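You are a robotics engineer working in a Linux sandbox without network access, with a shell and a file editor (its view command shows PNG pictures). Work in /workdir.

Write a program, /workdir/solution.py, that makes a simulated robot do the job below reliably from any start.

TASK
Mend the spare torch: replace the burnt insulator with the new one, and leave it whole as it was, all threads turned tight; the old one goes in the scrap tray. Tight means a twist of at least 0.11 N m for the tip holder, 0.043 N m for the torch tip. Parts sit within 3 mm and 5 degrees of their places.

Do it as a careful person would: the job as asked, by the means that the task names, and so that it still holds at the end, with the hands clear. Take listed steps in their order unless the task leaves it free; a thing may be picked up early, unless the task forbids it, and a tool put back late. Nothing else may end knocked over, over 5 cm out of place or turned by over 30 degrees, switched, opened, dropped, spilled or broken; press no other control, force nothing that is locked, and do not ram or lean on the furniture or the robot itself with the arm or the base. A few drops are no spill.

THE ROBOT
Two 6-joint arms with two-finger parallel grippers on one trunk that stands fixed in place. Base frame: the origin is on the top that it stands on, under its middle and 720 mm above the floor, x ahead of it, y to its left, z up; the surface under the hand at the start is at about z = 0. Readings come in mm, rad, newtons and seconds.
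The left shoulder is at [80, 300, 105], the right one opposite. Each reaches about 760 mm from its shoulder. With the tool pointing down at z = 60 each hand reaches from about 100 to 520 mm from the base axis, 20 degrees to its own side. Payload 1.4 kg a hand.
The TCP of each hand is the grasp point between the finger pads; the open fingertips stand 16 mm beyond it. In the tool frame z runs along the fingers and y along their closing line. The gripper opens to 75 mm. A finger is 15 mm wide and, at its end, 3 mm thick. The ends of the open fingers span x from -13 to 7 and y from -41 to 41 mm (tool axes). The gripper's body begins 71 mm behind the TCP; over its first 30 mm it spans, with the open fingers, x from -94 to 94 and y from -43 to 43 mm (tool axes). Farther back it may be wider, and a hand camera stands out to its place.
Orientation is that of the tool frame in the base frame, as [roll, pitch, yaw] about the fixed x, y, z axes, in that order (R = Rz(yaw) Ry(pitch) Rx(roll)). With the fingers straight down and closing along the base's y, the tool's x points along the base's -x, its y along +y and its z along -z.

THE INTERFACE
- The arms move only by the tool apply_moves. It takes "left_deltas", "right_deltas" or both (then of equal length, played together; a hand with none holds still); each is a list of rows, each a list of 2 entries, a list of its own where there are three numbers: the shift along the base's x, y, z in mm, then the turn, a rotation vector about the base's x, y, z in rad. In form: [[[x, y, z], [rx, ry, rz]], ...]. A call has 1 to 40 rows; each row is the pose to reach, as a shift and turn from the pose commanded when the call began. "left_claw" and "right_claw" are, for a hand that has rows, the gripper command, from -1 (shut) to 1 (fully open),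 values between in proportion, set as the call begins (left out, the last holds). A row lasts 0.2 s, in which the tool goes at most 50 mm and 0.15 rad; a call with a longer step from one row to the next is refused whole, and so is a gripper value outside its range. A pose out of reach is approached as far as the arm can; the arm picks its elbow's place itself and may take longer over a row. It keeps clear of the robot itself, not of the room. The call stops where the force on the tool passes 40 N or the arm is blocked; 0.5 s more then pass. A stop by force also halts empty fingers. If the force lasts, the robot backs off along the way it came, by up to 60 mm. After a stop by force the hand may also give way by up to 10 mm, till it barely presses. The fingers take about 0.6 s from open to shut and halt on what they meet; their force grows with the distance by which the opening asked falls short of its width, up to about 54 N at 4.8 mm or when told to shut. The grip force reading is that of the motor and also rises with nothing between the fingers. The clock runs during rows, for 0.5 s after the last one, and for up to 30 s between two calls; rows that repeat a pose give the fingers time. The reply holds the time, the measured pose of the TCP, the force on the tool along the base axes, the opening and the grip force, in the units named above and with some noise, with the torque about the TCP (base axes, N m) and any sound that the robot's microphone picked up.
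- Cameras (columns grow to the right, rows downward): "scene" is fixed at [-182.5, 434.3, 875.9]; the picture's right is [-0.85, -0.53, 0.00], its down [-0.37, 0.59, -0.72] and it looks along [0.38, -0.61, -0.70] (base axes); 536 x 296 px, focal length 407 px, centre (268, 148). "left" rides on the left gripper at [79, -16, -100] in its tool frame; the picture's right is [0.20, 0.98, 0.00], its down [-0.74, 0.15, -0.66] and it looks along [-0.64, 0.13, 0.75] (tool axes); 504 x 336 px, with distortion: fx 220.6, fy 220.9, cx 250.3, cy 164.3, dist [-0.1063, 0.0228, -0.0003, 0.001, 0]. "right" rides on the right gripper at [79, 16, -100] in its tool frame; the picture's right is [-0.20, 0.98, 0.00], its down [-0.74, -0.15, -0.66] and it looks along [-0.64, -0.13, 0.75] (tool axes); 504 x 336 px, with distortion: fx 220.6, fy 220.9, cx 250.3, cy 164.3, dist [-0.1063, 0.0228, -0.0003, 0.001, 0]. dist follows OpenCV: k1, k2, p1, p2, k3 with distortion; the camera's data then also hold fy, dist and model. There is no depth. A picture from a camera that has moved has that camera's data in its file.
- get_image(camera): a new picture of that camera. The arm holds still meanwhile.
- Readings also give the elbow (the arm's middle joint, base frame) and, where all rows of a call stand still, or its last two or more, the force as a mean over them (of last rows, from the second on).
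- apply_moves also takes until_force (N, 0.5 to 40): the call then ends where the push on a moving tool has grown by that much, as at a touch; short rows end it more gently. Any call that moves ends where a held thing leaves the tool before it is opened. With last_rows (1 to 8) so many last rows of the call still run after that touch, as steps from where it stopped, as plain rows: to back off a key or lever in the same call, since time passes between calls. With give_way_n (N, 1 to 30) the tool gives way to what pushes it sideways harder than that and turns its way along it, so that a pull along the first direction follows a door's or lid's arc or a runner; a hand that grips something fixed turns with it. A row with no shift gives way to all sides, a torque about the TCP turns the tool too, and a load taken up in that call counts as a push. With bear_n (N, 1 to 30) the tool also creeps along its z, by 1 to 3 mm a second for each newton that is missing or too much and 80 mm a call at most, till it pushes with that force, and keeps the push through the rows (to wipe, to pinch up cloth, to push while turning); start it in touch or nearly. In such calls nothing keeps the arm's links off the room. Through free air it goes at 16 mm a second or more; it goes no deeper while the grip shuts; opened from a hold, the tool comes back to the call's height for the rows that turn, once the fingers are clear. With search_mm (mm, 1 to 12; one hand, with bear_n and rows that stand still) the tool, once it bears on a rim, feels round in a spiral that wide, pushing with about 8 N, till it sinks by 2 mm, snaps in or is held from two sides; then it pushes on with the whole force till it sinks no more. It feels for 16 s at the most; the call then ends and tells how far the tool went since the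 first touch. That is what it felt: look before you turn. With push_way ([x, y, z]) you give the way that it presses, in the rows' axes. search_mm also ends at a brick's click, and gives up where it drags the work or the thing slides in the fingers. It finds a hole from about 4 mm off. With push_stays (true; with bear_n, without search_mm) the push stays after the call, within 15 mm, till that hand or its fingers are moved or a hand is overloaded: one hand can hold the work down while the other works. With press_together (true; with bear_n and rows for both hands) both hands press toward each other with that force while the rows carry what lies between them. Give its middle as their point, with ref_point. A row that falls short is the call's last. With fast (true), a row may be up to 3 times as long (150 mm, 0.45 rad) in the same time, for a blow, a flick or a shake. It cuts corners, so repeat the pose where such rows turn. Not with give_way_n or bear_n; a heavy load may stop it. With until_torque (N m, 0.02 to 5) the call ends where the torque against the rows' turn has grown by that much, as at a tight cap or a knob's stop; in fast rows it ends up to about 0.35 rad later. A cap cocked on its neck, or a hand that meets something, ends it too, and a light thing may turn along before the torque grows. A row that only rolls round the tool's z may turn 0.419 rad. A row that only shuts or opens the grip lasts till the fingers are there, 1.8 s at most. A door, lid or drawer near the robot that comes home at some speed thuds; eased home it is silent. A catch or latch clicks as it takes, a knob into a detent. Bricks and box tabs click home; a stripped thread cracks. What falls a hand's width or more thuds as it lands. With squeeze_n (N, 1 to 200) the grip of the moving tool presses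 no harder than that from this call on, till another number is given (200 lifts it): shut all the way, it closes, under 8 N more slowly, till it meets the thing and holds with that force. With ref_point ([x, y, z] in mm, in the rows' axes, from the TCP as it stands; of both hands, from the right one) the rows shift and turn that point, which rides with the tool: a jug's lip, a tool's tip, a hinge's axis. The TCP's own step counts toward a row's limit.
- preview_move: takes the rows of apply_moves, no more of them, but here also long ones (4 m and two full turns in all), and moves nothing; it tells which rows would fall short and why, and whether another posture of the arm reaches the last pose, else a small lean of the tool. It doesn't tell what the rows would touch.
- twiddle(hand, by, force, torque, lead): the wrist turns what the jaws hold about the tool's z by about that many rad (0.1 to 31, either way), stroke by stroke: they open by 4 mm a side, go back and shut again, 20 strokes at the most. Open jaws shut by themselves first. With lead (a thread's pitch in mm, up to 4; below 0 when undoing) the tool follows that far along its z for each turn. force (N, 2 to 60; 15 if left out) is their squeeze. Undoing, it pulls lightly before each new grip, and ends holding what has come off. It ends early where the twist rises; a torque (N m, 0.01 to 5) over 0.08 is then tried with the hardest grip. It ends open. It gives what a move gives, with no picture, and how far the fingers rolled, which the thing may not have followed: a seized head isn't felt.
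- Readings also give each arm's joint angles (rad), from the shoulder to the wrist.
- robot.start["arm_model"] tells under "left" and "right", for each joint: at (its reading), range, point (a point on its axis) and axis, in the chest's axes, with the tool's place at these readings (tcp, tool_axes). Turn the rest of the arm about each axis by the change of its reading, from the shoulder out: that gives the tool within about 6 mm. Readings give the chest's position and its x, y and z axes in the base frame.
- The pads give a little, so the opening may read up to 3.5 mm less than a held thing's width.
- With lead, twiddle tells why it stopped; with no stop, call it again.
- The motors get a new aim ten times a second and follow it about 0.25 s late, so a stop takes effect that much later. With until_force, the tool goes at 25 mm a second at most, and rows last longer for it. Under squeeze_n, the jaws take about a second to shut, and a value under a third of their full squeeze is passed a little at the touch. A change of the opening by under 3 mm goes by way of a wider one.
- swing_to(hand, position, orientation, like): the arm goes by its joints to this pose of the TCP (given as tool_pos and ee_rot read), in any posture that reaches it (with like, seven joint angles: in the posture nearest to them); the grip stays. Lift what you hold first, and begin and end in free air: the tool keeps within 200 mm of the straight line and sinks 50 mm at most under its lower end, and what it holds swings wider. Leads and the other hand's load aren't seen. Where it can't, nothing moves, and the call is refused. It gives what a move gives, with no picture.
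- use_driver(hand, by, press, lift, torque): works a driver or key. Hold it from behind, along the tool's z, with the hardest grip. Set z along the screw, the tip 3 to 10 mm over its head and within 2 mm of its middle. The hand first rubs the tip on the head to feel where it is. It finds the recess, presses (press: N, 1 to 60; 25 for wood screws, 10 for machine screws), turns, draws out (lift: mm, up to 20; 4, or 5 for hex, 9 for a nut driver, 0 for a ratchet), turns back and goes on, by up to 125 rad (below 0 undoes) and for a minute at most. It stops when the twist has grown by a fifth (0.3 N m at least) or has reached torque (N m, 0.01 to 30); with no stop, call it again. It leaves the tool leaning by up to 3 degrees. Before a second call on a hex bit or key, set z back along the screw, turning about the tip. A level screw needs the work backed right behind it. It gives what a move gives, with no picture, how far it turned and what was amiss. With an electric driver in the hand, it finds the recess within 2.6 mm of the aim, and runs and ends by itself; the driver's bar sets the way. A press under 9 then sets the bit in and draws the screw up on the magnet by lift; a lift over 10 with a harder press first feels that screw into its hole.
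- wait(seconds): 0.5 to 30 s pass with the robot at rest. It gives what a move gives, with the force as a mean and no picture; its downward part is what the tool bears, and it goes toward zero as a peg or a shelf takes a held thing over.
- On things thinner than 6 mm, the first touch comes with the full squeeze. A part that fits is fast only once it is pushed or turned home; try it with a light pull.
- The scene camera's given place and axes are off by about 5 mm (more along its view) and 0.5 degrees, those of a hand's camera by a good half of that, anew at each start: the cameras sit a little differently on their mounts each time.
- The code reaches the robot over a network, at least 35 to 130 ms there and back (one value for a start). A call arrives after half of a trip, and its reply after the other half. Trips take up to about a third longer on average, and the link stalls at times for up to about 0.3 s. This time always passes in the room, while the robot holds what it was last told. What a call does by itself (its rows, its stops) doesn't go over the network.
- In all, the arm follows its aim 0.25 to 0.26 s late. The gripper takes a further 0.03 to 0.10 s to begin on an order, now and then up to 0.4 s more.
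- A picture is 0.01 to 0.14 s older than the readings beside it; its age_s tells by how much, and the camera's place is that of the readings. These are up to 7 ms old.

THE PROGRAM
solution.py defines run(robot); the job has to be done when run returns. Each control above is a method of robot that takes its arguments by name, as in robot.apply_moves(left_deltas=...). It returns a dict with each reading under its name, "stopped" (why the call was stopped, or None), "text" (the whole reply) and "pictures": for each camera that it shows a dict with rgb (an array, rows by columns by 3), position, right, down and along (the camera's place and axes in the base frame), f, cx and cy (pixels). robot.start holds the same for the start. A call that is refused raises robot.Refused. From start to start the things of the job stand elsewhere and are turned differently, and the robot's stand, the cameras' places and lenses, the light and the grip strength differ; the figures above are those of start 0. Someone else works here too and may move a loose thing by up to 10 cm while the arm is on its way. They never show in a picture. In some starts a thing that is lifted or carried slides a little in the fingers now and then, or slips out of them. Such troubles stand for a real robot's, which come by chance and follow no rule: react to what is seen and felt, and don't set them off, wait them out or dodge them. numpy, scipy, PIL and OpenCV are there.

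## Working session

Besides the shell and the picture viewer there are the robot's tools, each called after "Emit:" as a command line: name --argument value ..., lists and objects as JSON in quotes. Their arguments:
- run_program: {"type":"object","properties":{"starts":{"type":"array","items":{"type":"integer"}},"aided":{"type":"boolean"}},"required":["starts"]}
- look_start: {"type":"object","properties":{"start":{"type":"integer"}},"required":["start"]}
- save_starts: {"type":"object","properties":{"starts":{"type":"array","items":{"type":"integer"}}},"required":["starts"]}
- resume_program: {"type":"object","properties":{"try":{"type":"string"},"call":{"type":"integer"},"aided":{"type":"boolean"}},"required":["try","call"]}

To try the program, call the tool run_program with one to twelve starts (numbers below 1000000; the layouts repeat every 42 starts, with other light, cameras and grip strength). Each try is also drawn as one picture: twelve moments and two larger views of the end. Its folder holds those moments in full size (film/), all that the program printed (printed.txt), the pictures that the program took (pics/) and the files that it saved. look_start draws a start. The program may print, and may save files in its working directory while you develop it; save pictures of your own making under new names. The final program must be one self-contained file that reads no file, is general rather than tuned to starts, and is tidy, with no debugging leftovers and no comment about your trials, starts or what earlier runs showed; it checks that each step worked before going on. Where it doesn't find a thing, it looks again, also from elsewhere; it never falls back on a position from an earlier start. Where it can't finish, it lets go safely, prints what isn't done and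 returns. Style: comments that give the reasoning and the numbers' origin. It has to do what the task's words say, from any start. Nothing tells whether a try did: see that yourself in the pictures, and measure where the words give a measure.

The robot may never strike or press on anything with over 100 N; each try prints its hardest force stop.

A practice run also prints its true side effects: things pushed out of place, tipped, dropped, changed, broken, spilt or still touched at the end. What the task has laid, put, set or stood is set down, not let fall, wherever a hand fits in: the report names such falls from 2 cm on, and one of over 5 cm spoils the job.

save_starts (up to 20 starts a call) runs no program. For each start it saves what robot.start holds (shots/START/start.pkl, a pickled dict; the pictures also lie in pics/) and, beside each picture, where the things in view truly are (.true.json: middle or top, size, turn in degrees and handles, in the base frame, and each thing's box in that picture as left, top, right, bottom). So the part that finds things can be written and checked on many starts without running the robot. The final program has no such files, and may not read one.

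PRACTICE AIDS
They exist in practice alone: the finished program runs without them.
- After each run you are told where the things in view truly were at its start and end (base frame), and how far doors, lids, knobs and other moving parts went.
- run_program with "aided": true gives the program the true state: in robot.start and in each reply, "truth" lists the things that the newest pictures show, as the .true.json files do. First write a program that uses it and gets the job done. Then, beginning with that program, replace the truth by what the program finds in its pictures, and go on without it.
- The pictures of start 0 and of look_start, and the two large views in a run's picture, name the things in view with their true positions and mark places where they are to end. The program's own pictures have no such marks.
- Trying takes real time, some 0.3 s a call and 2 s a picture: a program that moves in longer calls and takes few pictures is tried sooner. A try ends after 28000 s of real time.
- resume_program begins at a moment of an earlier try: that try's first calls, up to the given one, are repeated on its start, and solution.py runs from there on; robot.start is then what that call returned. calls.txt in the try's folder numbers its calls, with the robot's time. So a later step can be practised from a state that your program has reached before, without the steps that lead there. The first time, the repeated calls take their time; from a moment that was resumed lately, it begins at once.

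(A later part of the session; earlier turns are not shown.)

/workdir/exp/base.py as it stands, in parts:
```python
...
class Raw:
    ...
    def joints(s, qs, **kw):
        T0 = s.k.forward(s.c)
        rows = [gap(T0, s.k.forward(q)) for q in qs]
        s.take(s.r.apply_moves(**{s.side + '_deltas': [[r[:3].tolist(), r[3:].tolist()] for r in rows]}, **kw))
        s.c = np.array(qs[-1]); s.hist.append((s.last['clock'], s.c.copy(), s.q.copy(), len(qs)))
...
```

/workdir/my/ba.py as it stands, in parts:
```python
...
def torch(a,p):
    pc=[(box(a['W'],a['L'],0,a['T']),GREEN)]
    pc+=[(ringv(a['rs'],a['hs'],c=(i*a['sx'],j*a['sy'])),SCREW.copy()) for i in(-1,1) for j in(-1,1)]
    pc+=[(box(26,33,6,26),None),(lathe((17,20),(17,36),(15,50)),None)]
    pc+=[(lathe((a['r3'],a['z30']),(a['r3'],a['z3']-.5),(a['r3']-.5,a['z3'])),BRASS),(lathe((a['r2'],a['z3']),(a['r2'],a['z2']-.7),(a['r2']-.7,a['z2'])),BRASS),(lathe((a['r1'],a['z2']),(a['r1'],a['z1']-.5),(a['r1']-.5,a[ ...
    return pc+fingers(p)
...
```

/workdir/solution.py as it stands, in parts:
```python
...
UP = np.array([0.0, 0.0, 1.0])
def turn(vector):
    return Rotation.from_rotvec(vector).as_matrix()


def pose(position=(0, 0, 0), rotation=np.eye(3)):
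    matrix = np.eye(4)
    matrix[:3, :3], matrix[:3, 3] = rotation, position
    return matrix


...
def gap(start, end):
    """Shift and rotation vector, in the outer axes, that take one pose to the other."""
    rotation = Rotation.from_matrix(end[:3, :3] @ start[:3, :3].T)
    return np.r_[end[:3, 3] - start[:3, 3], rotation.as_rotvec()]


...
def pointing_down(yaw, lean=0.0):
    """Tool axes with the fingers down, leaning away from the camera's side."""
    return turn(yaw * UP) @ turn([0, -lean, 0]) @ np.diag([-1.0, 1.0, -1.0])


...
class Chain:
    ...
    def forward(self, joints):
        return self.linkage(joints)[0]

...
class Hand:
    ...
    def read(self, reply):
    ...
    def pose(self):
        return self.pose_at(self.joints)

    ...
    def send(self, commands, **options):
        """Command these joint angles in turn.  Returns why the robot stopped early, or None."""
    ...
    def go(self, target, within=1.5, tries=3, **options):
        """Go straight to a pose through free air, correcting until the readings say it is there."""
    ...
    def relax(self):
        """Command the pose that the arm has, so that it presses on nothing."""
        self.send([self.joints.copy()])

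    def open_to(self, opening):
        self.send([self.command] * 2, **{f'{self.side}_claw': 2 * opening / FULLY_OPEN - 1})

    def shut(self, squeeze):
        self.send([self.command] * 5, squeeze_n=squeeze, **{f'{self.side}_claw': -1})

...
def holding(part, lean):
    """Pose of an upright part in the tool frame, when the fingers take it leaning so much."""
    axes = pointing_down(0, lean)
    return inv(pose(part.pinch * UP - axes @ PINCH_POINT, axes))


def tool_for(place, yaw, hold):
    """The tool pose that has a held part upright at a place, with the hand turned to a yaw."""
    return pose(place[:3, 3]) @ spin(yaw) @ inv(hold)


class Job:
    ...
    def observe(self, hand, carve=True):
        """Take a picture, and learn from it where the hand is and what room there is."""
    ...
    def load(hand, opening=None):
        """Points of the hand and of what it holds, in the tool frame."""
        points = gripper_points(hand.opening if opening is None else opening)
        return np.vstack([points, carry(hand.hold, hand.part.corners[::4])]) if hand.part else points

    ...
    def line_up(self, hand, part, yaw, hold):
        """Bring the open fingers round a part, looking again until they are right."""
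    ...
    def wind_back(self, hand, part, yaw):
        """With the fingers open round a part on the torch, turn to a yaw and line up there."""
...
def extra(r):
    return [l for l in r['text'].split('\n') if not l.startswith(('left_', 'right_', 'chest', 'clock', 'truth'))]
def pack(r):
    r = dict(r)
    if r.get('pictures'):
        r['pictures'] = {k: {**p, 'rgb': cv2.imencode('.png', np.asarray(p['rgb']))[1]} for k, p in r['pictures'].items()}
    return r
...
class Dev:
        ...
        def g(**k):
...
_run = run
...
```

```bash
cd /workdir; ls runs; ls runs/015_start5 | head -20; grep -vE "truth|  seen|  go " runs/015_start5/printed.txt | cut -c1-220 | head -230
```

```text
002_start1
005_start1
006_start1
007_start1
008_start1
009_start1
010_start1
011_start2
012_start0
012_start12
012_start2
012_start20
012_start3
012_start5
012_start6
012_start9
013_start5
014_start5
015_start5
calls.txt
film
film.png
log.pkl
pics
printed.txt
solution.py
[   7] lag [ 8.57  7.25 15.54 16.19 13.3   8.71]
[   9] mount [ 77.39  14.35 -96.16] 1.00 120
[  11] plate? [ 514.58 -139.02    0.  ] [ 518.65 -127.36   -1.97] 0.83 114
[  11]   plate not seen 0 0
[  13]   plate not seen 0 0
[  15] plate? [ 528.1  -109.23    0.  ] [ 528.35 -123.93    2.2 ] 0.66 88
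[  15] plate? [201.83 -75.79   0.  ] [203.91 -67.86  -0.95] 1.00 104
[  15]   plate not seen 0 0
[  17] plate? [ 548.8  -123.48    0.  ] [ 539.35 -110.51    0.08] 0.63 87
[  17] plate? [203.77 -66.16   0.  ] [208.01 -58.4   -2.57] 0.99 214
[  21] tray? [-27.97 164.08  -2.73] 0.84 89
[  21]   locate new insulator [-89.93   4.32  -0.3 ] 0.69 58
[  21] park nozzle [ 327. -282.] 114.50 125.29 309.19
[  21] TAKE nozzle
[  21] plan nozzle [7.   0.1  1.02] swing -0.00
[  22] travel [ -0.52  -0.85 166.  ] clear 9 at 166.00
[  29]   off by [-0.96 -0.9   0.82  0.09 -0.14  0.35]
[  31]   shut 28.50 32.60
[  32]   held nozzle [0.45 0.   0.15 0.   0.16 0.  ] 0.39 51 opening 28.50
          ['heard: pop']
[  34]   held nozzle [-0.28 -0.    0.27  0.   -0.23  0.  ] 1.00 50 opening 28.50
[  34] park nozzle [ 330. -279.] 115.08 125.87 309.03
[  34] SET DOWN nozzle
[  34] travel [ 122.4  -220.57   63.03] clear 9 at 175.79
[  36]   plate not seen 0.00 0
[  36]   held nozzle [-0.13  0.    0.06  0.    0.01  0.  ] 0.61 49 opening 28.50
[  38]   foot at [-0.4   0.09 -0.24] [0.4, -0.4, 5.6]
[  42]   plate not seen 0.00 0
[  42]   locate nozzle [ 121.87 -220.1    -0.5 ] 0.78 186
[  42] UNSCREW
[  43] travel [  0.   0. 166.] clear 15 at 176.00
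[  49]   off by [-3.91 -1.42  0.09 -0.35 -0.02  0.34]
[  53]   off by [-0.01  1.48  1.36  0.57 -0.23 -0.07]
[  57]   off by [-0.12 -0.85  1.07 -0.   -0.12 -0.28]
[  62]   off by [-0.4   0.48 -0.78 -0.08  0.34  0.17]
[  63]   height tip holder [-0.1  -0.1  91.88] 0.69 144
[  65]   shut 18.80 [-0.04  0.09 -0.01]
[  66]   turned 19.00 [ 0.12 -0.2  -0.02] [0.8, 1.0, 0.7] [  0.13   0.5  115.1 ] ["right joints allow a turn about the tool's z of: [3.665, -0.524]"]
[  73]   off by [ 0.38 -0.48  0.38 -0.2   0.31 -0.06]
[  74]   height tip holder [-0.1  -0.07 92.41] 0.64 146
[  76]   shut 18.80 [-0.04  0.01  0.03]
[  77]   turned 18.80 [ 0.16 -0.04 -0.05] [-0.7, -0.2, 3.0] [  0.95  -0.25 113.78] ["right joints allow a turn about the tool's z of: [3.665, -0.524]"]
[  83]   off by [ 0.93  0.07 -0.1  -0.03 -0.14 -0.04]
[  84]   height tip holder [-0.1  -0.03 93.31] 0.62 145
[  86]   shut 18.80 [-0.04  0.01  0.01]
[  87]   turned 18.80 [ 0.28 -0.23 -0.01] [-0.1, -1.0, 1.2] [  0.38   0.18 115.01] ["right joints allow a turn about the tool's z of: [3.665, -0.524]"]
[  94]   off by [-0.39  0.54 -0.    0.25  0.1   0.27]
[  95]   height tip holder [-0.19  0.04 93.74] 0.62 146
[  97]   shut 18.80 [ 0.18 -0.08 -0.03]
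[  98]   turned 18.80 [ 0.03 -0.1  -0.01] [-0.3, 1.6, 3.5] [ -0.45   0.86 114.68] ["right joints allow a turn about the tool's z of: [3.665, -0.524]"]
[ 105]   off by [ 1.46  0.55 -0.45  0.06 -0.19 -0.51]
[ 106]   height tip holder [-0.07 -0.01 94.5 ] 0.64 145
[ 108]   shut 18.80 [0.03 0.03 0.  ]
[ 109]   turned 18.80 [ 0.31 -0.16 -0.01] [0.4, -0.4, 1.3] [  2.02  -0.88 116.59] ["right joints allow a turn about the tool's z of: [3.665, -0.524]"]
[ 116]   off by [ 1.37  0.33 -0.72 -0.16  0.02 -0.2 ]
[ 117]   height tip holder [ 0.07 -0.03 94.98] 0.64 145
[ 119]   shut 18.80 [-0.01 -0.01 -0.01]
[ 120]   turned 18.80 [ 0.28 -0.19 -0.04] [-0.3, 0.1, 2.8] [  2.06  -0.16 116.89] ["right joints allow a turn about the tool's z of: [3.665, -0.524]"]
[ 127]   off by [ 1.4   0.34  0.8   0.25 -0.13 -0.13]
[ 128]   height tip holder [-0.02  0.11 95.94] 0.67 146
[ 130]   shut 18.80 [ 0.15 -0.01 -0.01]
[ 131]   turned 18.80 [ 0.04 -0.01 -0.01] [0.0, 1.4, 1.5] [  3.48  -0.81 115.73] ["right joints allow a turn about the tool's z of: [3.665, -0.524]"]
[ 138]   off by [ 2.54  0.4  -0.67  0.06 -0.25 -0.28]
[ 142]   off by [ 0.01  0.18  0.01 -0.14  0.    0.  ]
[ 143]   height tip holder [-0.19 -0.13 96.21] 0.65 145
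[ 145]   shut 18.80 [ 0.01 -0.04  0.02]
[ 146]   turned 18.80 [ 0.06  0.01 -0.03] [-1.5, 1.0, 3.8] [  0.82   0.42 117.63] ["right joints allow a turn about the tool's z of: [3.665, -0.524]"]
[ 153]   off by [ 0.92  1.36  0.25  0.41 -0.21 -0.3 ]
[ 154]   height tip holder [ 0.06  0.26 95.82] 0.64 145
[ 156]   shut 19.00 [-0.03  0.02 -0.02]
[ 157]   turned 18.80 [ 0.02 -0.28 -0.38] [-1.9, 2.5, 1.7] [ -4.03   3.85 117.7 ] ["right joints allow a turn about the tool's z of: [3.665, -0.524]"]
[ 164]   off by [-1.27 -1.75 -1.26 -0.62  0.68  0.07]
[ 168]   off by [ 0.64  1.76 -1.01  0.22 -0.59  0.08]
[ 172]   off by [-0.6  -0.28  1.05 -0.23 -0.03  0.2 ]
[ 173]   height tip holder [-0.22 -0.1  95.85] 0.65 146
[ 175]   shut 18.80 [ 0.03  0.   -0.01]
[ 176]   turned 0.00 [0.05 0.01 0.03] [0.3, -0.3, 1.3] [  9.59  12.88 116.55] ["right joints allow a turn about the tool's z of: [2.094, -2.094]", 'stopped in row 17 (right hand): the held thing left the tool; the comman
[ 178] park tip holder [ 198. -324.] 96.00 125.27 281.51
[ 178] TAKE tip holder
[ 178] plan tip holder [14.4   0.    1.02] swing -0.00
[ 179] travel [  0.     0.   169.85] clear 15 at 179.85
[ 186]   off by [-0.37 -0.23  0.27 -0.07  0.12  0.09]
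[ 188]   shut 16.50 31.70
[ 189]   held tip holder [ 0.98 -0.    0.38  0.   -0.11  0.  ] 0.86 76 opening 16.50
[ 191]   held tip holder [ 0.79  0.    0.38  0.   -0.63 -0.  ] 0.85 75 opening 16.50
[ 191] park tip holder [ 198. -324.] 96.00 125.27 281.51
[ 191] SET DOWN tip holder
[ 191] travel [  -9.28 -265.62   58.11] clear 15 at 135.48
[ 193]   plate not seen 0.00 39
[ 193]   held tip holder [ 0.74  0.    0.23  0.   -0.97  0.  ] 0.89 74 opening 16.50
[ 197]   foot at [-1.83  4.54 55.34] [-0.3, 0.9, 0.0]
          ['heard: thud']
[ 201]   locate tip holder [  -8.58 -254.28   -0.03] 0.45 67
[ 201] park gas diffuser [ 303. -135.] 54.54 104.27 201.85
[ 201] TAKE gas diffuser
[ 201] plan gas diffuser [11.8   0.1   1.02] swing -0.00
[ 202] travel [ -0.52  -0.85 128.  ] clear 9 at 128.00
[ 210]   plate not seen 0.92 114
[ 210]   off by [ 24.05 280.61 -59.6   -0.05  -5.62  69.14]
[ 217]   plate not seen 0.84 75
[ 217]   off by [ 38.98 298.16 -55.29  -0.51  -5.69  74.77]
[ 224]   plate not seen 0.84 67
[ 224]   off by [ 58.09 296.69 -47.75  -1.23  -4.68  75.93]
[ 231]   plate not seen 0.88 92
[ 231]   off by [ 72.35 287.44 -38.7   -2.09  -3.44  76.  ]
[ 238]   plate not seen 0.92 93
[ 238]   off by [ 72.67 286.85 -38.18  -2.03  -3.61  76.11]
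[ 239] plan gas diffuser [11.8   0.1   1.02] swing -0.00
[ 240] travel [ -0.52  -0.85 128.  ] clear 9 at 128.00
[ 247]   off by [ 0.49 -0.98  0.76  0.39 -0.17 -0.12]
[ 249]   shut 20.00 23.30
[ 250]   held gas diffuser [-0.12  0.   -0.39  0.   -0.3  -0.  ] 0.66 88 opening 20.00
[ 252]   held gas diffuser [-0.51  0.   -0.11 -0.   -0.7   0.  ] 0.58 88 opening 20.00
[ 252] park gas diffuser [ 303. -135.] 54.54 104.27 201.85
[ 252] SET DOWN gas diffuser
[ 252] travel [ 95.13 -76.78  58.38] clear 15 at 138.89
[ 254]   held gas diffuser [-0.36  0.   -0.15 -0.   -0.55 -0.  ] 0.44 88 opening 20.00
[ 257]   foot at [-0.84 -0.02 -0.54] [-0.9, 0.7, 5.8]
[ 261]   plate not seen 0.95 80
[ 261]   locate gas diffuser [ 94.5  -77.2   -0.86] 0.93 116
[ 261] TAKE burnt insulator
[ 261] plan burnt insulator [6.6  0.   1.02] swing -0.00
[ 262] travel [  0.   0. 128.] clear 15 at 138.00
[ 269]   off by [ 0.38 -1.98  0.27 -0.27  0.09 -0.15]
[ 273]   off by [ 1.54  0.99 -0.17  0.52 -0.46 -0.06]
[ 277]   off by [-1.82  1.48  1.14  0.21 -0.26  0.54]
[ 281]   off by [ 0.67  1.32  0.35  0.35 -0.2  -0.07]
[ 283]   shut 20.00 22.80
[ 284]   held burnt insulator [-0.59  0.   -0.08  0.   -0.07 -0.  ] 0.51 89 opening 20.00
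[ 286]   held burnt insulator [-1.19  0.    1.5  -0.   -0.21  0.  ] 0.71 89 opening 20.00
[ 286] SET DOWN burnt insulator
[ 286] travel [-28.9  163.32  61.27] clear 15 at 136.86
[ 288]   held burnt insulator [-1.13  0.    1.33  0.   -0.22 -0.  ] 0.61 89 opening 20.00
[ 291]   foot at [ 0.49 -0.48 -0.61] [1.1, 2.2, 5.6]
[ 295]   locate burnt insulator [-27.4  164.99   1.41] 0.86 105
[ 295] TAKE new insulator
[ 295] plan new insulator [5.4  0.   1.19] swing -0.15
[ 296] travel [-89.93   4.32  58.  ] clear 6 at 58.00
[ 298]   locate new insulator [-89.13   3.58  -2.45] 0.97 109
[ 303]   locate new insulator [-88.41   3.85  -2.05] 0.98 128
[ 303]   off by [ 0.26 -1.08 -0.67 -0.13 -0.32 -0.08]
[ 305]   shut 20.00 21.90
[ 306]   held new insulator [-0.31 -0.   -0.85 -0.    0.12 -0.  ] 0.99 96 opening 20.00
[ 308]   held new insulator [-0.35  0.   -0.64 -0.   -0.15 -0.  ] 0.84 96 opening 20.00
[ 308] PUT ON new insulator
[ 308] travel [  1.55   2.54 132.37] clear 15 at 142.37
[ 310]   held new insulator [-0.45  0.   -0.44 -0.   -0.09 -0.  ] 0.83 96 opening 20.00
[ 314]   held new insulator [-0.32  0.   -0.59  0.   -0.04  0.  ] 0.82 97 opening 20.00
[ 314]   off by [-0.01 -1.27 -0.18 -0.2   0.11 -0.19]
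[ 318]   held new insulator [-0.36 -0.   -0.53  0.   -0.05  0.  ] 0.83 96 opening 20.00
[ 318]   off by [-0.35  0.28  1.2   0.18  0.02  0.  ]
[ 322]   held new insulator [-0.33  0.   -0.74  0.    0.51  0.  ] 0.90 96 opening 20.00
[ 322]   off by [-0.22  0.45  0.88  0.3  -0.17 -0.01]
[ 323]   pushed ["right joints allow a turn about the tool's z of: [2.094, -2.094]", 'the right tool went since the first touch: [0.2, 0.0, -0.2]'] [ 2.28  4.39 87.57]
[ 324]   held new insulator [-0.25 -0.   -0.83  0.    0.51  0.  ] 0.94 96 opening 20.00
[ 324]   now [ 2.49  3.92 88.41]
[ 328]   height new insulator [-0.24 -0.05 60.77] 0.34 122
[ 328] TAKE gas diffuser
[ 328] plan gas diffuser [11.8  0.1  0.3] swing -0.30
[ 329] travel [ 93.54 -77.49  58.  ] clear 9 at 127.16
[ 331]   locate gas diffuser [ 96.13 -77.34  -0.63] 0.97 117
[ 336]   locate gas diffuser [ 96.17 -77.17  -0.34] 0.98 137
[ 336]   off by [-1.17 -1.02 -0.18 -0.57  0.47 -0.28]
[ 338]   shut 20.20 22.30
[ 339]   held gas diffuser [-0.57  0.   -0.62  0.   -0.21 -0.  ] 0.85 93 opening 20.20
[ 341]   held gas diffuser [-0.21  0.   -1.15  0.   -0.24 -0.  ] 0.76 92 opening 20.20
[ 341] PUT ON gas diffuser
[ 341] travel [  1.3    2.13 132.96] clear 15 at 142.96
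[ 343]   held gas diffuser [-0.18 -0.   -1.31 -0.   -0.32 -0.  ] 0.52 92 opening 20.20
[ 347]   held gas diffuser [-0.02 -0.   -1.42  0.   -0.12  0.  ] 0.46 93 opening 20.20
[ 347]   off by [ 1.21 -1.32  0.58 -0.36 -0.21 -0.47]
[ 351]   held gas diffuser [-0.14  0.   -1.28  0.   -0.22  0.  ] 0.42 92 opening 20.20
[ 351]   off by [ 0.2   0.35  0.01 -0.03 -0.25 -0.03]
[ 355]   held gas diffuser [-0.11 -0.   -1.24  0.   -0.05 -0.  ] 0.43 92 opening 20.20
[ 355]   off by [ 0.37  1.86 -0.47  0.35 -0.18  0.1 ]
[ 359]   held gas diffuser [-0.34  0.   -1.18 -0.   -0.45  0.  ] 0.63 92 opening 20.00
[ 359]   off by [-0.65  0.01 -0.33 -0.11  0.01  0.05]
[ 360]   pushed ["right joints allow a turn about the tool's z of: [2.094, -2.094]", 'the right tool went since the first touch: [0.1, 0.0, -0.2]'] [ 0.99 -2.29 87.61]
[ 361]   held gas diffuser [-0.37 -0.   -1.29 -0.   -0.65 -0.  ] 0.57 93 opening 20.00
[ 361]   now [-0.36 -1.39 88.28]
[ 365]   height gas diffuser [ 0.13  0.07 73.7 ] 0.67 120
[ 365] TAKE tip holder
[ 365] plan tip holder [14.4   0.    0.06] swing 0.15
[ 366] travel [  -2.31 -254.64   74.  ] clear 9 at 125.93
[ 368]   plate not seen 0.44 110
[ 368]   locate tip holder [ -16.37 -254.9    -0.27] 0.79 102
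[ 368] plan tip holder [15.   0.  -0.1] swing -0.00
[ 369] travel [ -16.37 -254.9    73.73] clear 15 at 83.73
[ 371]   plate not seen 0.75 63
[ 371]   locate tip holder [ -14.85 -254.71   -1.2 ] 0.85 96
[ 376]   plate not seen 0.76 55
[ 376]   locate tip holder [ -13.67 -254.84   -1.81] 0.77 96
[ 376]   off by [  5.27  -0.02 -57.91  -0.1   -0.61   1.58]
[ 380]   plate not seen 0.84 92
[ 380]   locate tip holder [ -13.28 -254.63   -2.37] 0.82 93
[ 380]   off by [ 11.18  -2.23 -62.07  -0.4   -0.53   2.26]
[ 384]   locate tip holder [ -12.55 -253.01   -2.76] 0.90 91
[ 384]   off by [ 18.7   -3.92 -65.72  -0.9   -0.48   2.65]
[ 388]   locate tip holder [ -12.41 -252.69   -3.2 ] 0.86 86
[ 388]   off by [ 30.35  -5.37 -70.91  -0.85  -0.65   2.96]
[ 392]   locate tip holder [ -11.5  -252.     -4.15] 0.86 80
[ 392]   off by [ 47.49  -8.   -80.6   -0.77   0.17   3.65]
[ 393] plan tip holder [15.    0.   -0.08] swing -0.00
[ 394] travel [ -11.5  -252.     69.85] clear 9 at 69.85
[ 396]   locate tip holder [ -11.36 -251.55   -5.03] 0.87 78
[ 401]   locate tip holder [ -10.8  -251.34   -5.65] 0.79 77
[ 401]   off by [ 56.69 -10.09 -84.77  -0.52   0.11   6.04]
[ 405]   locate tip holder [ -10.34 -251.38   -6.27] 0.86 77
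[ 405]   off by [ 57.35 -10.66 -85.68  -0.38   0.32   6.13]
[ 409]   locate tip holder [ -10.24 -251.2    -6.62] 0.81 77
[ 409]   off by [ 57.55 -10.89 -86.28  -0.31   0.46   6.22]
[ 413]   locate tip holder [ -10.24 -251.14   -6.82] 0.81 77
[ 413]   off by [ 57.66 -11.12 -86.66  -0.24   0.57   6.31]
[ 417]   locate tip holder [ -10.   -251.12   -6.88] 0.86 77
[ 417]   off by [ 58.06 -11.58 -87.15  -0.09   0.74   6.38]
[ 418] plan tip holder [15.    0.   -0.07] swing -0.00
[ 419] travel [ -10.   -251.12   67.12] clear 9 at 67.12
[ 421]   locate tip holder [ -10.05 -251.25   -6.82] 0.88 76
[ 426]   locate tip holder [  -9.75 -251.06   -6.96] 0.87 76
[ 426]   off by [ 58.39 -12.01 -87.94   0.04   0.87   6.83]
[ 430]   locate tip holder [  -9.63 -251.27   -7.19] 0.84 76
[ 430]   off by [ 58.5  -12.14 -88.54   0.03   0.87   6.86]
[ 434]   locate tip holder [  -9.7  -251.26   -7.52] 0.86 76
[ 434]   off by [ 58.46 -12.1  -88.8   -0.04   0.94   6.91]
[ 438]   locate tip holder [  -9.63 -251.28   -7.57] 0.84 76
[ 438]   off by [ 58.38 -12.17 -89.16  -0.01   0.95   6.92]
[ 442]   locate tip holder [  -9.82 -251.25   -7.33] 0.84 76
[ 442]   off by [ 58.15 -12.35 -89.28   0.05   0.98   6.96]
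Not done: the fingers could not be set round the tip holder
```

View /workdir/start0/pics/000_scene.png

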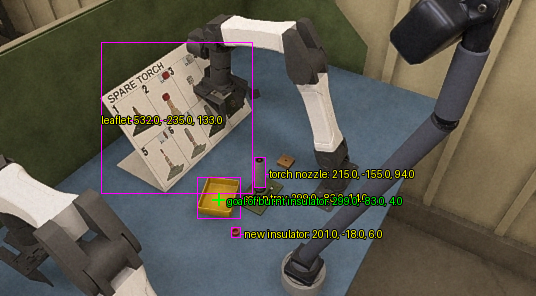

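```bash
cd /workdir; ls runs/015_start5/pics | head -30; python - <<'E'
import cv2,glob
fs=sorted(glob.glob('runs/015_start5/pics/*right.png'))
print(fs[:10])
ims=[cv2.imread(f) for f in fs[1:7]]
import numpy as np
cv2.imwrite('my/m.png',np.vstack([np.hstack([i[::-1,::-1] for i in ims[:3]]),np.hstack([i[::-1,::-1] for i in ims[3:]])]))
E
cat shots/0/pics/*scene*.true.json | head -80
```

```text
000_left.json
000_left.png
000_right.json
000_right.png
000_scene.json
000_scene.png
011_right.json
011_right.png
014_right.json
014_right.png
016_right.json
016_right.png
019_right.json
019_right.png
021_right.json
021_right.png
024_right.json
024_right.png
026_right.json
026_right.png
030_right.json
030_right.png
036_right.json
036_right.png
040_right.json
040_right.png
043_right.json
043_right.png
046_right.json
046_right.png
['runs/015_start5/pics/000_right.png', 'runs/015_start5/pics/011_right.png', 'runs/015_start5/pics/014_right.png', 'runs/015_start5/pics/016_right.png', 'runs/015_start5/pics/019_right.png', 'runs/015_start5/pics/021_right.png', 'runs/015_start5/pics/024_right.png', 'runs/015_start5/pics/026_right.png', 'runs/015_start5/pics/030_right.png', 'runs/015_start5/pics/036_right.png']
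{"time_s": 0.0, "things": [{"name": "new insulator", "centre": [201.0, -18.0, 6.0], "size": [21.0, 21.0, 12.0], "yaw": 84.0, "tilt": 0, "foot_top_z": [0.0, 12.0], "box": [231, 227, 240, 237]}, {"name": "torch nozzle", "centre": [215.0, -155.0, 94.0], "size": [29.0, 29.0, 88.0], "yaw": -90.0, "tilt": 0, "foot_top_z": [50.0, 138.0], "box": [254, 157, 265, 187]}, {"name": "scrap tray", "top": [299.0, -83.0, 4.0], "size": [104.0, 84.0], "yaw": -68.0}, {"name": "leaflet", "centre": [532.0, -235.0, 133.0], "size": [420.0, 193.0, 265.0], "yaw": -91.0, "tilt": 0, "foot_top_z": [0.0, 265.0], "box": [101, 42, 252, 193]}, {"name": "scrap tray", "centre": [299.0, -83.0, 14.0], "size": [110.0, 90.0, 28.0], "yaw": -68.0, "tilt": 0, "foot_top_z": [0.0, 28.0], "box": [197, 177, 240, 218]}]}
```

View /workdir/my/m.png

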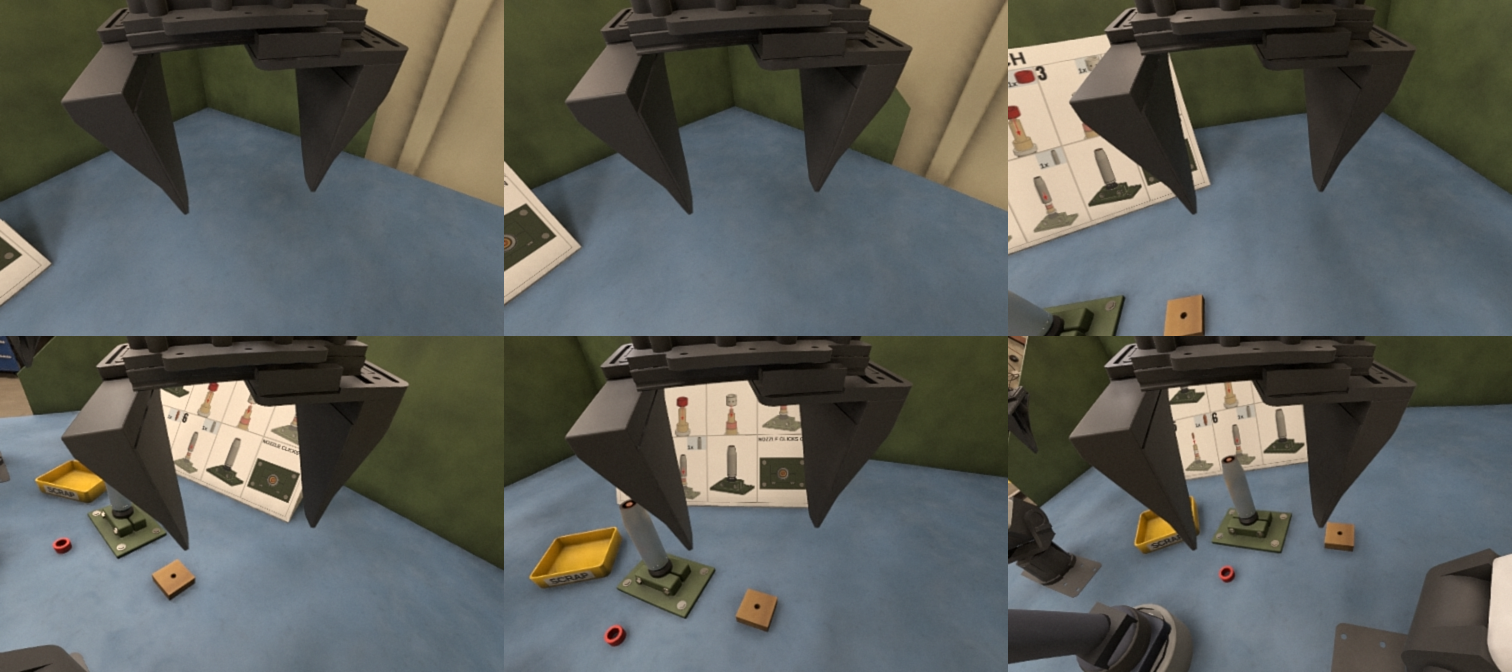

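```bash
cd /workdir; grep -l twiddle exp/* runs/*/solution.py 2>/dev/null; sed -n 1,12p runs/015_start5/calls.txt | cut -c1-200; python - <<'E'
import pickle
start,log=pickle.load(open('runs/015_start5/log.pkl','rb'))
print(start['arm_model']['right'])
for i in (155,156,174,175,176,191,192,193,194,195,196,197):
    n,k,r=log[i]
    print(i+1,n,{a:(len(b) if isinstance(b,list) else b) for a,b in k.items()})
    if n!='get_image':
        print('   ',r['right_tool_pos'],r['right_joint angles'],[l for l in r['text'].split('\n') if not l.startswith(('left_','right_','chest','clock','truth'))])
print([k for k in log[194][2]])
E
```

```text
runs/008_start1/solution.py
runs/009_start1/solution.py
runs/010_start1/solution.py
runs/011_start2/solution.py
1 2.4 s apply_moves
2 4.6 s apply_moves
3 7.1 s apply_moves
4 9.3 s apply_moves
5 11.7 s apply_moves
6 14.1 s apply_moves
7 16.6 s apply_moves
8 18.2 s apply_moves
9 18.3 s get_image
10 20.1 s apply_moves
11 20.2 s get_image
12 22.8 s apply_moves
{'at': [0.00925, 0.44192, 0.0, 1.28648, 1.42297, 1.55718, 0.01152], 'range': [[-2.58309, 3.01942], [-1.53589, 2.05949], [0.0, 0.0], [0.03491, 3.05433], [-1.53589, 1.53589], [0.03491, 3.10669], [-2.05949, 2.05949]], 'point': [[60.0, -300.0, -40.9], [80.0, -299.8, 0.0], [80.0, -299.8, 0.0], [192.9, -298.7, 238.7], [444.3, -296.4, 259.5], [483.0, -296.1, 185.1], [443.2, -296.0, 150.2]], 'axis': [[0.0, 0.0, 1.0], [-0.0093, 1.0, 0.0], [0.0, 0.0, 0.0], [-0.0093, 1.0, 0.0], [-0.0093, 1.0, 0.0], [-0.9999, -0.0093, 0.0097], [-0.0099, 0.0135, -0.9999]], 'slides': [False, False, False, False, False, False, False], 'tcp': [397.9, -294.1, 19.6], 'tool_axes': [[-1.0, 0.0022, 0.0099], [0.0023, 0.9999, 0.0135], [-0.0099, 0.0135, -0.9999]]}
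156 apply_moves {'right_deltas': 1}
    [214.2, -56.1, 118.3] [0.852, 0.091, 0.0, 1.758, 1.306, 1.564, 1.396] ["right joints allow a turn about the tool's z of: [0.524, -3.665]"]
157 apply_moves {'right_deltas': 32}
    [214.3, -50.0, 119.1] [1.143, 0.122, 0.0, 1.716, 1.328, 1.532, -1.41] ["right joints allow a turn about the tool's z of: [3.665, -0.524]"]
175 apply_moves {'right_deltas': 1}
    [214.8, -55.9, 116.6] [0.848, 0.093, 0.0, 1.765, 1.297, 1.56, 1.398] ["right joints allow a turn about the tool's z of: [0.524, -3.665]"]
176 apply_moves {'right_deltas': 32}
    [227.7, -42.6, 118.0] [1.007, 0.246, 0.0, 1.567, 1.267, 1.592, -0.019] ["right joints allow a turn about the tool's z of: [2.094, -2.094]", 'stopped in row 17 (right hand): the held thing left the tool; the commanded pose is now the measured one']
177 apply_moves {'right_deltas': 1}
    [227.9, -42.5, 118.0] [1.005, 0.246, 0.0, 1.567, 1.265, 1.595, 0.003] ["right joints allow a turn about the tool's z of: [2.094, -2.094]"]
192 apply_moves {'right_deltas': 32}
    [195.9, -317.3, 74.1] [-0.103, -0.316, 0.0, 2.297, 1.185, 1.569, -0.082] ["right hand out of reach, approached as far as the arm can: row 29 (row 29: the arm would meet the robot's body; short by 19.0 mm and 0.0 rad)", "right joints allow a turn about the tool's z of: [2.443, -2.094]"]
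193 get_image {'camera': 'right'}
194 apply_moves {'right_deltas': 9}
    [197.0, -317.0, 73.2] [-0.101, -0.311, 0.0, 2.297, 1.18, 1.569, -0.082] ["right hand out of reach, approached as far as the arm can: row 1 (row 1: the arm would meet the robot's body; short by 5.0 mm and 0.017 rad)", "right joints allow a turn about the tool's z of: [2.443, -2.094]"]
195 apply_moves {'right_deltas': 9}
    [196.7, -317.1, 73.2] [-0.101, -0.311, 0.0, 2.297, 1.182, 1.569, -0.082] ["right hand out of reach, approached as far as the arm can: row 3 (row 3: the arm would meet the robot's body; short by 10.0 mm and 0.0 rad)", "right joints allow a turn about the tool's z of: [2.443, -2.094]"]
196 apply_moves {'right_deltas': 9}
    [195.9, -316.9, 73.4] [-0.101, -0.311, 0.0, 2.297, 1.183, 1.569, -0.082] ["right hand out of reach, approached as far as the arm can: row 3 (row 3: the arm would meet the robot's body; short by 11.0 mm and 0.0 rad)", "right joints allow a turn about the tool's z of: [2.443, -2.094]"]
197 apply_moves {'right_deltas': 33}
    [192.6, -315.6, 75.8] [-0.098, -0.321, 0.0, 2.295, 1.201, 1.566, -0.077] ["right hand out of reach, approached as far as the arm can: row 9 (row 9: the arm would meet the robot's body; short by 4.0 mm and 0.0 rad)", "right joints allow a turn about the tool's z of: [2.443, -2.094]"]
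198 apply_moves {'right_deltas': 2}
    [202.2, -310.3, 131.5] [-0.073, -0.321, 0.0, 2.068, 1.403, 1.555, -0.058] ["right joints allow a turn about the tool's z of: [1.745, -1.571]"]
['stopped', 'text', 'clock', 'left_tool_pos', 'left_ee_rot', 'left_contact_force', 'left_moment', 'left_opening', 'left_grasp_force', 'left_joint angles', 'left_elbow', 'right_tool_pos', 'right_ee_rot', 'right_contact_force', 'right_moment', 'right_opening', 'right_grasp_force', 'right_joint angles', 'right_elbow', 'right hand out of reach, approached as far as the arm can', "right joints allow a turn about the tool's z of", 'chest position', 'chest axes', 'truth', 'pictures']
```

```bash
cd /workdir; grep -n twiddle runs/008_start1/solution.py runs/009_start1/solution.py runs/010_start1/solution.py runs/011_start2/solution.py | cut -c1-220; for r in 008_start1 009_start1 010_start1 011_start2; do echo == $r; grep -n -i -E "twiddle|rolled|twist" runs/$r/printed.txt | cut -c1-330 | head; done
```

```text
runs/008_start1/solution.py:33:        s.last=s.r.twiddle(hand=s.side,**kw); s.show('twiddle'); s.extra()
runs/009_start1/solution.py:33:        s.last=s.r.twiddle(hand=s.side,**kw); s.show('twiddle'); s.extra()
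runs/010_start1/solution.py:33:        s.last=s.r.twiddle(hand=s.side,**kw); s.show('twiddle'); s.extra()
runs/011_start2/solution.py:33:        s.last=s.r.twiddle(hand=s.side,**kw); s.show('twiddle'); s.extra()
== 008_start1
3:twiddle t 90.0 p [213.2, -53.1, 111.4] r [3.12, 0.054, -2.321] F [0.4, -0.7, 0.2] M [0.04, -0.01, -0.01] o 27.6 g 0.1 q [0.984, 0.183, 0.0, 1.672, 1.23, 1.559, 0.164] stop None
4:   >> ['fingers rolled: -6.283', 'strokes: 4']
8:twiddle t 129.0 p [210.5, -56.2, 110.5] r [3.117, 0.04, -2.546] F [-0.7, -0.5, -0.7] M [0.01, -0.04, 0.01] o 27.3 g 0.0 q [0.958, 0.169, 0.0, 1.693, 1.234, 1.562, 0.363] stop None
9:   >> ['fingers rolled: -6.283', 'strokes: 4']
13:twiddle t 169.7 p [210.4, -55.1, 109.7] r [3.112, 0.026, -2.778] F [-1.8, -1.3, -0.5] M [0.01, -0.01, 0.08] o 30.3 g 0.0 q [0.93, 0.161, 0.0, 1.709, 1.234, 1.559, 0.567] stop None
14:   >> ['fingers rolled: -6.283', 'strokes: 4']
18:twiddle t 217.1 p [210.0, -56.0, 110.5] r [3.102, 0.017, -2.881] F [-0.8, -0.8, -1.5] M [0.03, -0.03, 0.02] o 51.3 g 0.1 q [0.915, 0.147, 0.0, 1.723, 1.234, 1.55, 0.654] stop None
19:   >> ['fingers rolled: -6.283', 'strokes: 4']
23:twiddle t 258.3 p [211.1, -54.3, 111.9] r [3.093, 0.003, -3.128] F [-0.8, -0.7, 0.0] M [0.03, -0.01, 0.01] o 27.3 g 0.0 q [0.887, 0.124, 0.0, 1.747, 1.232, 1.543, 0.873] stop None
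24:   >> ['fingers rolled: -6.283', 'strokes: 4']
== 009_start1
== 010_start1
== 011_start2
```

```bash
cd /workdir; cat > my/mkexp.py <<'E'
"""mkexp.py runs/X n expfile: solution.py = that run's program, replayed n calls, then experiment(job)"""
import sys
folder,n,exp=sys.argv[1],int(sys.argv[2]),sys.argv[3]
src=open(f'/workdir/{folder}/solution.py').read()
src=src.split('\n# ==== EXPERIMENT')[0]
src+=f'''
# ==== EXPERIMENT
import io, contextlib
class Jump(BaseException): pass
def run(robot):
    global DEV
    DEV = Dev(robot, ({folder!r}, {n}))
    jobs=[]; init=Job.__init__
    def i2(s,r): init(s,r); jobs.append(s)
    Job.__init__=i2
    class Real:
        def __getattr__(s,n): raise Jump()
    DEV._r=Real()
    try:
        with contextlib.redirect_stdout(io.StringIO()): _run(DEV)
    except Jump: pass
    DEV._r=robot
    try: experiment(jobs[0])
    except Exception: print(traceback.format_exc())
    finally: pickle.dump((pack(DEV.start), DEV.log), open('log.pkl', 'wb'))
'''+open(exp).read()
compile(src,'s','exec'); open('/workdir/solution.py','w').write(src)
E
cat > exp/e1.py <<'E'
def twist(hand, total, step, label):
    "turn the roll joint alone, clockwise seen from above"
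    base=hand.command.copy(); j0=hand.joints.copy()
    for a in np.arange(step, total+1e-6*np.sign(step), step):
        c=base.copy(); c[5]+=a
        st=hand.send([c]*4)
        print(label, f'cmd {a:.3f} moved {hand.joints[5]-j0[5]:.4f} lag {hand.command[5]-hand.joints[5]:.4f} M {hand.moment} open {hand.opening} grip {hand.reply["right_grasp_force"]}', st, [l for l in extra(hand.reply) if 'allow' not in l])
        if st or 'crack' in hand.reply['text']: break
def experiment(job):
    hand,bench=job.right,job.bench
    here=hand.chain.forward(hand.command)
    def prev(poses):
        rows=[[g[:3].tolist(),g[3:].tolist()] for g in (gap(here,p) for p in poses)]
        return hand.robot.preview_move(right_deltas=rows)
    for bearing in (0.0,1.0):
      for swing in (0,0.8,1.5):
        for z in (20,80):
            rs=np.arange(260,95,-10)
            r=prev([pose(hand.shoulder+turn(bearing*UP)@[x,0,z],pointing_down(bearing+swing)) for x in rs])
            print(bearing,swing,z,[l[:200] for l in extra(r) if 'allow' not in l])
    print('lag',hand.lag)
    part=job.holder
    bearing=hand.bearing(bench.torch[:3,3])
    print('free roll')
    twist(hand,0.06,0.02,'free'); twist(hand,-0.06,-0.02,'free')
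    part.pinch=32
    hand.go(tool_for(part.place,bearing-np.pi/2,holding(part,0)))
    job.wind_back(hand,part,bearing+0.8)
    hand.shut(35); hand.relax()
    twist(hand,0.3,0.015,'tip')
    hand.relax(); hand.open_to(35)
    part.pinch=11
    job.line_up(hand,part,bearing+0.5,holding(part,0))
    hand.shut(54); hand.relax()
    twist(hand,0.6,0.02,'holder')
    hand.relax(); hand.open_to(35)
    job.observe(hand)
E
python my/mkexp.py runs/015_start5 62 exp/e1.py
```

```text
(no output)
```

Emit:
resume_program --try "runs/015_start5" --call 62 --aided true

```text
start 5: the program ran to its end; ended at 225 s after 92 calls; force stops 0; side effects: none; picture: runs/016_start5/film.png
truly, at the start (base frame, mm): new insulator middle [125.0, -48.0, 6.0], turned 66.0 degrees; torch nozzle middle [215.0, -55.0, 94.0], turned -90.0 degrees; scrap tray top [195.0, 105.0, 4.0], turned -56.0 degrees; scrap tray middle [195.0, 105.0, 14.0], turned -56.0 degrees; leaflet middle [483.0, 3.0, 133.0], turned -75.0 degrees
truly, at the end (base frame, mm): new insulator middle [125.0, -48.0, 6.0], turned 66.0 degrees; gas diffuser middle [215.0, -55.0, 83.0], turned -91.0 degrees; tip holder middle [215.0, -55.0, 103.0], turned -103.0 degrees; torch tip middle [215.0, -55.0, 123.0], turned -103.0 degrees; torch nozzle middle [327.0, -280.0, 44.0], turned -144.0 degrees; burnt insulator middle [215.0, -55.0, 68.0], turned -90.0 degrees; scrap tray top [195.0, 105.0, 4.0], turned -56.0 degrees; scrap tray middle [195.0, 105.0, 14.0], turned -56.0 degrees; leaflet middle [483.0, 3.0, 133.0], turned -75.0 degrees
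3] open 18.5 grip 58.8 None []
holder cmd 0.140 moved 0.0876 lag 0.0536 M [0.   0.46 0.27] open 18.5 grip 58.6 None []
holder cmd 0.160 moved 0.1040 lag 0.0573 M [-0.05  0.45  0.34] open 18.5 grip 58.8 None []
holder cmd 0.180 moved 0.1231 lag 0.0581 M [-0.05  0.53  0.3 ] open 18.5 grip 59.0 None []
holder cmd 0.200 moved 0.1424 lag 0.0588 M [-0.06  0.49  0.3 ] open 18.5 grip 59.4 None []
holder cmd 0.220 moved 0.1655 lag 0.0557 M [-0.09  0.52  0.25] open 18.5 grip 59.2 None []
holder cmd 0.240 moved 0.1866 lag 0.0547 M [-0.01  0.64  0.25] open 18.5 grip 58.4 None []
holder cmd 0.260 moved 0.2052 lag 0.0560 M [-0.06  0.57  0.24] open 18.5 grip 59.5 None []
holder cmd 0.280 moved 0.2274 lag 0.0539 M [-0.13  0.23  0.28] open 18.5 grip 59.0 None []
holder cmd 0.300 moved 0.2418 lag 0.0595 M [-0.07  0.49  0.28] open 18.5 grip 59.1 None []
holder cmd 0.320 moved 0.2616 lag 0.0596 M [-0.09  0.61  0.31] open 18.5 grip 59.1 None []
holder cmd 0.340 moved 0.2706 lag 0.0707 M [-0.08  0.59  0.33] open 18.5 grip 59.1 None []
holder cmd 0.360 moved 0.2876 lag 0.0736 M [-0.12  0.64  0.38] open 18.5 grip 59.1 None []
holder cmd 0.380 moved 0.3020 lag 0.0792 M [-0.08  0.67  0.35] open 18.5 grip 58.7 None []
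holder cmd 0.400 moved 0.3390 lag 0.0623 M [0.07 0.65 0.26] open 18.5 grip 58.8 None []
holder cmd 0.420 moved 0.3612 lag 0.0601 M [0.02 0.65 0.21] open 18.5 grip 59.1 None []
holder cmd 0.440 moved 0.3791 lag 0.0622 M [0.06 0.69 0.16] open 18.5 grip 59.2 None []
holder cmd 0.460 moved 0.3983 lag 0.0630 M [0.06 0.62 0.12] open 18.2 grip 58.4 None []
holder cmd 0.480 moved 0.4276 lag 0.0536 M [0.13 0.59 0.09] open 18.0 grip 59.1 None []
holder cmd 0.500 moved 0.4506 lag 0.0506 M [0.18 0.77 0.07] open 18.0 grip 59.1 None []
holder cmd 0.520 moved 0.4704 lag 0.0508 M [0.19 0.73 0.04] open 18.0 grip 59.1 None []
holder cmd 0.540 moved 0.4941 lag 0.0471 M [ 0.25  0.74 -0.01] open 17.8 grip 59.1 None []
holder cmd 0.560 moved 0.5165 lag 0.0447 M [0.25 0.76 0.  ] open 17.5 grip 59.2 None []
holder cmd 0.580 moved 0.5457 lag 0.0356 M [ 0.3   0.78 -0.14] open 17.5 grip 59.1 None []
holder cmd 0.600 moved 0.5606 lag 0.0406 M [ 0.26  0.7  -0.09] open 17.2 grip 58.9 None []
         truth new insulator [125.0, -48.0, 6.0]; gas diffuser [215.0, -55.0, 83.0]; tip holder [215.0, -55.0, 103.0]; torch tip [215.0, -55.0, 123.0]; torch nozzle [327.0, -280.0, 44.0]; burnt insulator [215.0, -55.0, 68.0]
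[ 154]   seen [ 2.05 -0.99  0.24  0.08 -0.25 -0.34] 0.99 362 at [ -2.54  -2.07 114.59]
```

```bash
cd /workdir; grep -vE "truth|  seen|  go " runs/016_start5/printed.txt | cut -c1-330 | head -62
```

```text
0.0 0 20 ["right hand would fall short: row 11, 12, 13, 14, 15, 16, 17 (row 11: the arm would meet the robot's body; short by 5.0 mm and 0.0 rad; no clear posture reaches the last pose from here; it does with th"]
0.0 0 80 ["right hand would fall short: row 15, 16, 17 (row 15: the arm would meet the robot's body; short by 4.0 mm and 0.0 rad; no clear posture reaches the last pose from here; it does with the tool turned by"]
0.0 0.8 20 ["right hand would fall short: row 16, 17 (row 16: the arm would meet the robot's body; short by 10.0 mm and 0.0 rad; no clear posture reaches the last pose from here; it does with the tool turned by [0"]
0.0 0.8 80 ['every row is in reach']
0.0 1.5 20 ["right hand would fall short: row 17 (row 17: the arm would meet the robot's body; short by 8.0 mm and 0.0 rad; no clear posture reaches the last pose from here; it does with the tool turned by [-0.175"]
0.0 1.5 80 ['every row is in reach']
1.0 0 20 ["right hand would fall short: row 11, 12, 13, 14, 15, 16, 17 (row 11: the arm would meet the robot's body; short by 5.0 mm and 0.0 rad; no clear posture reaches the last pose from here)"]
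1.0 0 80 ["right hand would fall short: row 15, 16, 17 (row 15: the arm would meet the robot's body; short by 4.0 mm and 0.0 rad; no clear posture reaches the last pose from here; it does with the tool turned by"]
1.0 0.8 20 ["right hand would fall short: row 15, 16, 17 (row 15: the arm would meet the robot's body; short by 8.0 mm and 0.0 rad; no clear posture reaches the last pose from here)"]
1.0 0.8 80 ['every row is in reach']
1.0 1.5 20 ["right hand would fall short: row 14, 15, 16, 17 (row 14: the arm would meet the robot's body; short by 5.0 mm and 0.0 rad; no clear posture reaches the last pose from here)"]
1.0 1.5 80 ['every row is in reach']
lag [0.01 0.01 0.02 0.02 0.01 0.01]
free roll
free cmd 0.020 moved 0.0034 lag 0.0077 M [ 0.02  0.01 -0.01] open 34.5 grip 0.1 None []
free cmd 0.040 moved 0.0245 lag 0.0066 M [0.02 0.   0.  ] open 34.5 grip 0.0 None []
free cmd 0.060 moved 0.0469 lag 0.0042 M [-0.01 -0.01  0.  ] open 34.5 grip 0.0 None []
free cmd -0.020 moved -0.0017 lag -0.0141 M [ 0.04 -0.01 -0.01] open 34.5 grip 0.1 None []
free cmd -0.040 moved -0.0191 lag -0.0167 M [ 0.01 -0.01 -0.01] open 34.5 grip 0.0 None []
free cmd -0.060 moved -0.0425 lag -0.0133 M [ 0.02 -0.02  0.01] open 34.5 grip 0.0 None []
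[  87]   off by [ 0.24 -1.16  1.41 -0.2  -0.6   0.05]
[  91]   off by [ 0.28  0.66 -0.71  0.13  0.16 -0.05]
tip cmd 0.015 moved -0.0010 lag 0.0158 M [ 0.01 -0.03  0.03] open 8.8 grip 36.7 None []
tip cmd 0.030 moved 0.0047 lag 0.0251 M [-0.01  0.04  0.04] open 8.8 grip 37.2 None []
tip cmd 0.045 moved 0.0234 lag 0.0214 M [0.   0.14 0.09] open 8.8 grip 37.4 None []
tip cmd 0.060 moved 0.0329 lag 0.0269 M [-0.05  0.14  0.03] open 8.8 grip 37.6 None []
tip cmd 0.075 moved 0.0517 lag 0.0231 M [0.01 0.19 0.07] open 8.8 grip 37.0 None []
tip cmd 0.090 moved 0.0633 lag 0.0265 M [-0.06  0.19  0.07] open 9.0 grip 37.9 None []
tip cmd 0.105 moved 0.0714 lag 0.0334 M [-0.09  0.21  0.1 ] open 9.0 grip 37.7 None []
tip cmd 0.120 moved 0.0843 lag 0.0355 M [-0.13  0.2   0.06] open 9.0 grip 37.3 None []
tip cmd 0.135 moved 0.1011 lag 0.0337 M [-0.19  0.21  0.06] open 9.0 grip 37.9 None []
tip cmd 0.150 moved 0.1219 lag 0.0278 M [-0.21  0.29  0.1 ] open 9.0 grip 38.0 None []
tip cmd 0.165 moved 0.1326 lag 0.0322 M [-0.13  0.29  0.08] open 9.0 grip 37.2 None []
tip cmd 0.180 moved 0.1403 lag 0.0395 M [-0.18  0.29  0.07] open 9.0 grip 37.1 None []
tip cmd 0.195 moved 0.1535 lag 0.0413 M [-0.16  0.29  0.1 ] open 9.0 grip 37.2 None []
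tip cmd 0.210 moved 0.1682 lag 0.0415 M [-0.17  0.27  0.11] open 9.0 grip 37.5 None []
tip cmd 0.225 moved 0.1834 lag 0.0414 M [-0.12  0.37  0.11] open 9.0 grip 38.2 None []
tip cmd 0.240 moved 0.2008 lag 0.0390 M [-0.1   0.37  0.07] open 9.0 grip 38.2 None []
tip cmd 0.255 moved 0.2157 lag 0.0391 M [-0.09  0.38  0.1 ] open 9.0 grip 37.6 None []
tip cmd 0.270 moved 0.2309 lag 0.0389 M [-0.11  0.42  0.14] open 9.0 grip 37.7 None []
tip cmd 0.285 moved 0.2439 lag 0.0409 M [-0.15  0.4   0.08] open 9.0 grip 37.5 None []
tip cmd 0.300 moved 0.2558 lag 0.0440 M [-0.08  0.44  0.13] open 9.0 grip 37.9 None []
[ 119]   off by [-1.14 -0.25 -1.21 -0.2  -0.02 -0.09]
holder cmd 0.020 moved 0.0020 lag 0.0192 M [ 0.01 -0.04  0.12] open 18.5 grip 58.7 None []
holder cmd 0.040 moved 0.0049 lag 0.0363 M [0.04 0.19 0.15] open 18.5 grip 59.2 None []
holder cmd 0.060 moved 0.0164 lag 0.0448 M [0.07 0.24 0.28] open 18.5 grip 58.9 None []
holder cmd 0.080 moved 0.0362 lag 0.0451 M [0.11 0.29 0.27] open 18.5 grip 59.6 None []
holder cmd 0.100 moved 0.0511 lag 0.0501 M [0.06 0.4  0.29] open 18.5 grip 59.4 None []
holder cmd 0.120 moved 0.0663 lag 0.0550 M [-0.06  0.32  0.33] open 18.5 grip 58.8 None []
holder cmd 0.140 moved 0.0876 lag 0.0536 M [0.   0.46 0.27] open 18.5 grip 58.6 None []
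holder cmd 0.160 moved 0.1040 lag 0.0573 M [-0.05  0.45  0.34] open 18.5 grip 58.8 None []
holder cmd 0.180 moved 0.1231 lag 0.0581 M [-0.05  0.53  0.3 ] open 18.5 grip 59.0 None []
holder cmd 0.200 moved 0.1424 lag 0.0588 M [-0.06  0.49  0.3 ] open 18.5 grip 59.4 None []
holder cmd 0.220 moved 0.1655 lag 0.0557 M [-0.09  0.52  0.25] open 18.5 grip 59.2 None []
holder cmd 0.240 moved 0.1866 lag 0.0547 M [-0.01  0.64  0.25] open 18.5 grip 58.4 None []
holder cmd 0.260 moved 0.2052 lag 0.0560 M [-0.06  0.57  0.24] open 18.5 grip 59.5 None []
holder cmd 0.280 moved 0.2274 lag 0.0539 M [-0.13  0.23  0.28] open 18.5 grip 59.0 None []
holder cmd 0.300 moved 0.2418 lag 0.0595 M [-0.07  0.49  0.28] open 18.5 grip 59.1 None []
holder cmd 0.320 moved 0.2616 lag 0.0596 M [-0.09  0.61  0.31] open 18.5 grip 59.1 None []
holder cmd 0.340 moved 0.2706 lag 0.0707 M [-0.08  0.59  0.33] open 18.5 grip 59.1 None []
holder cmd 0.360 moved 0.2876 lag 0.0736 M [-0.12  0.64  0.38] open 18.5 grip 59.1 None []
holder cmd 0.380 moved 0.3020 lag 0.0792 M [-0.08  0.67  0.35] open 18.5 grip 58.7 None []
```

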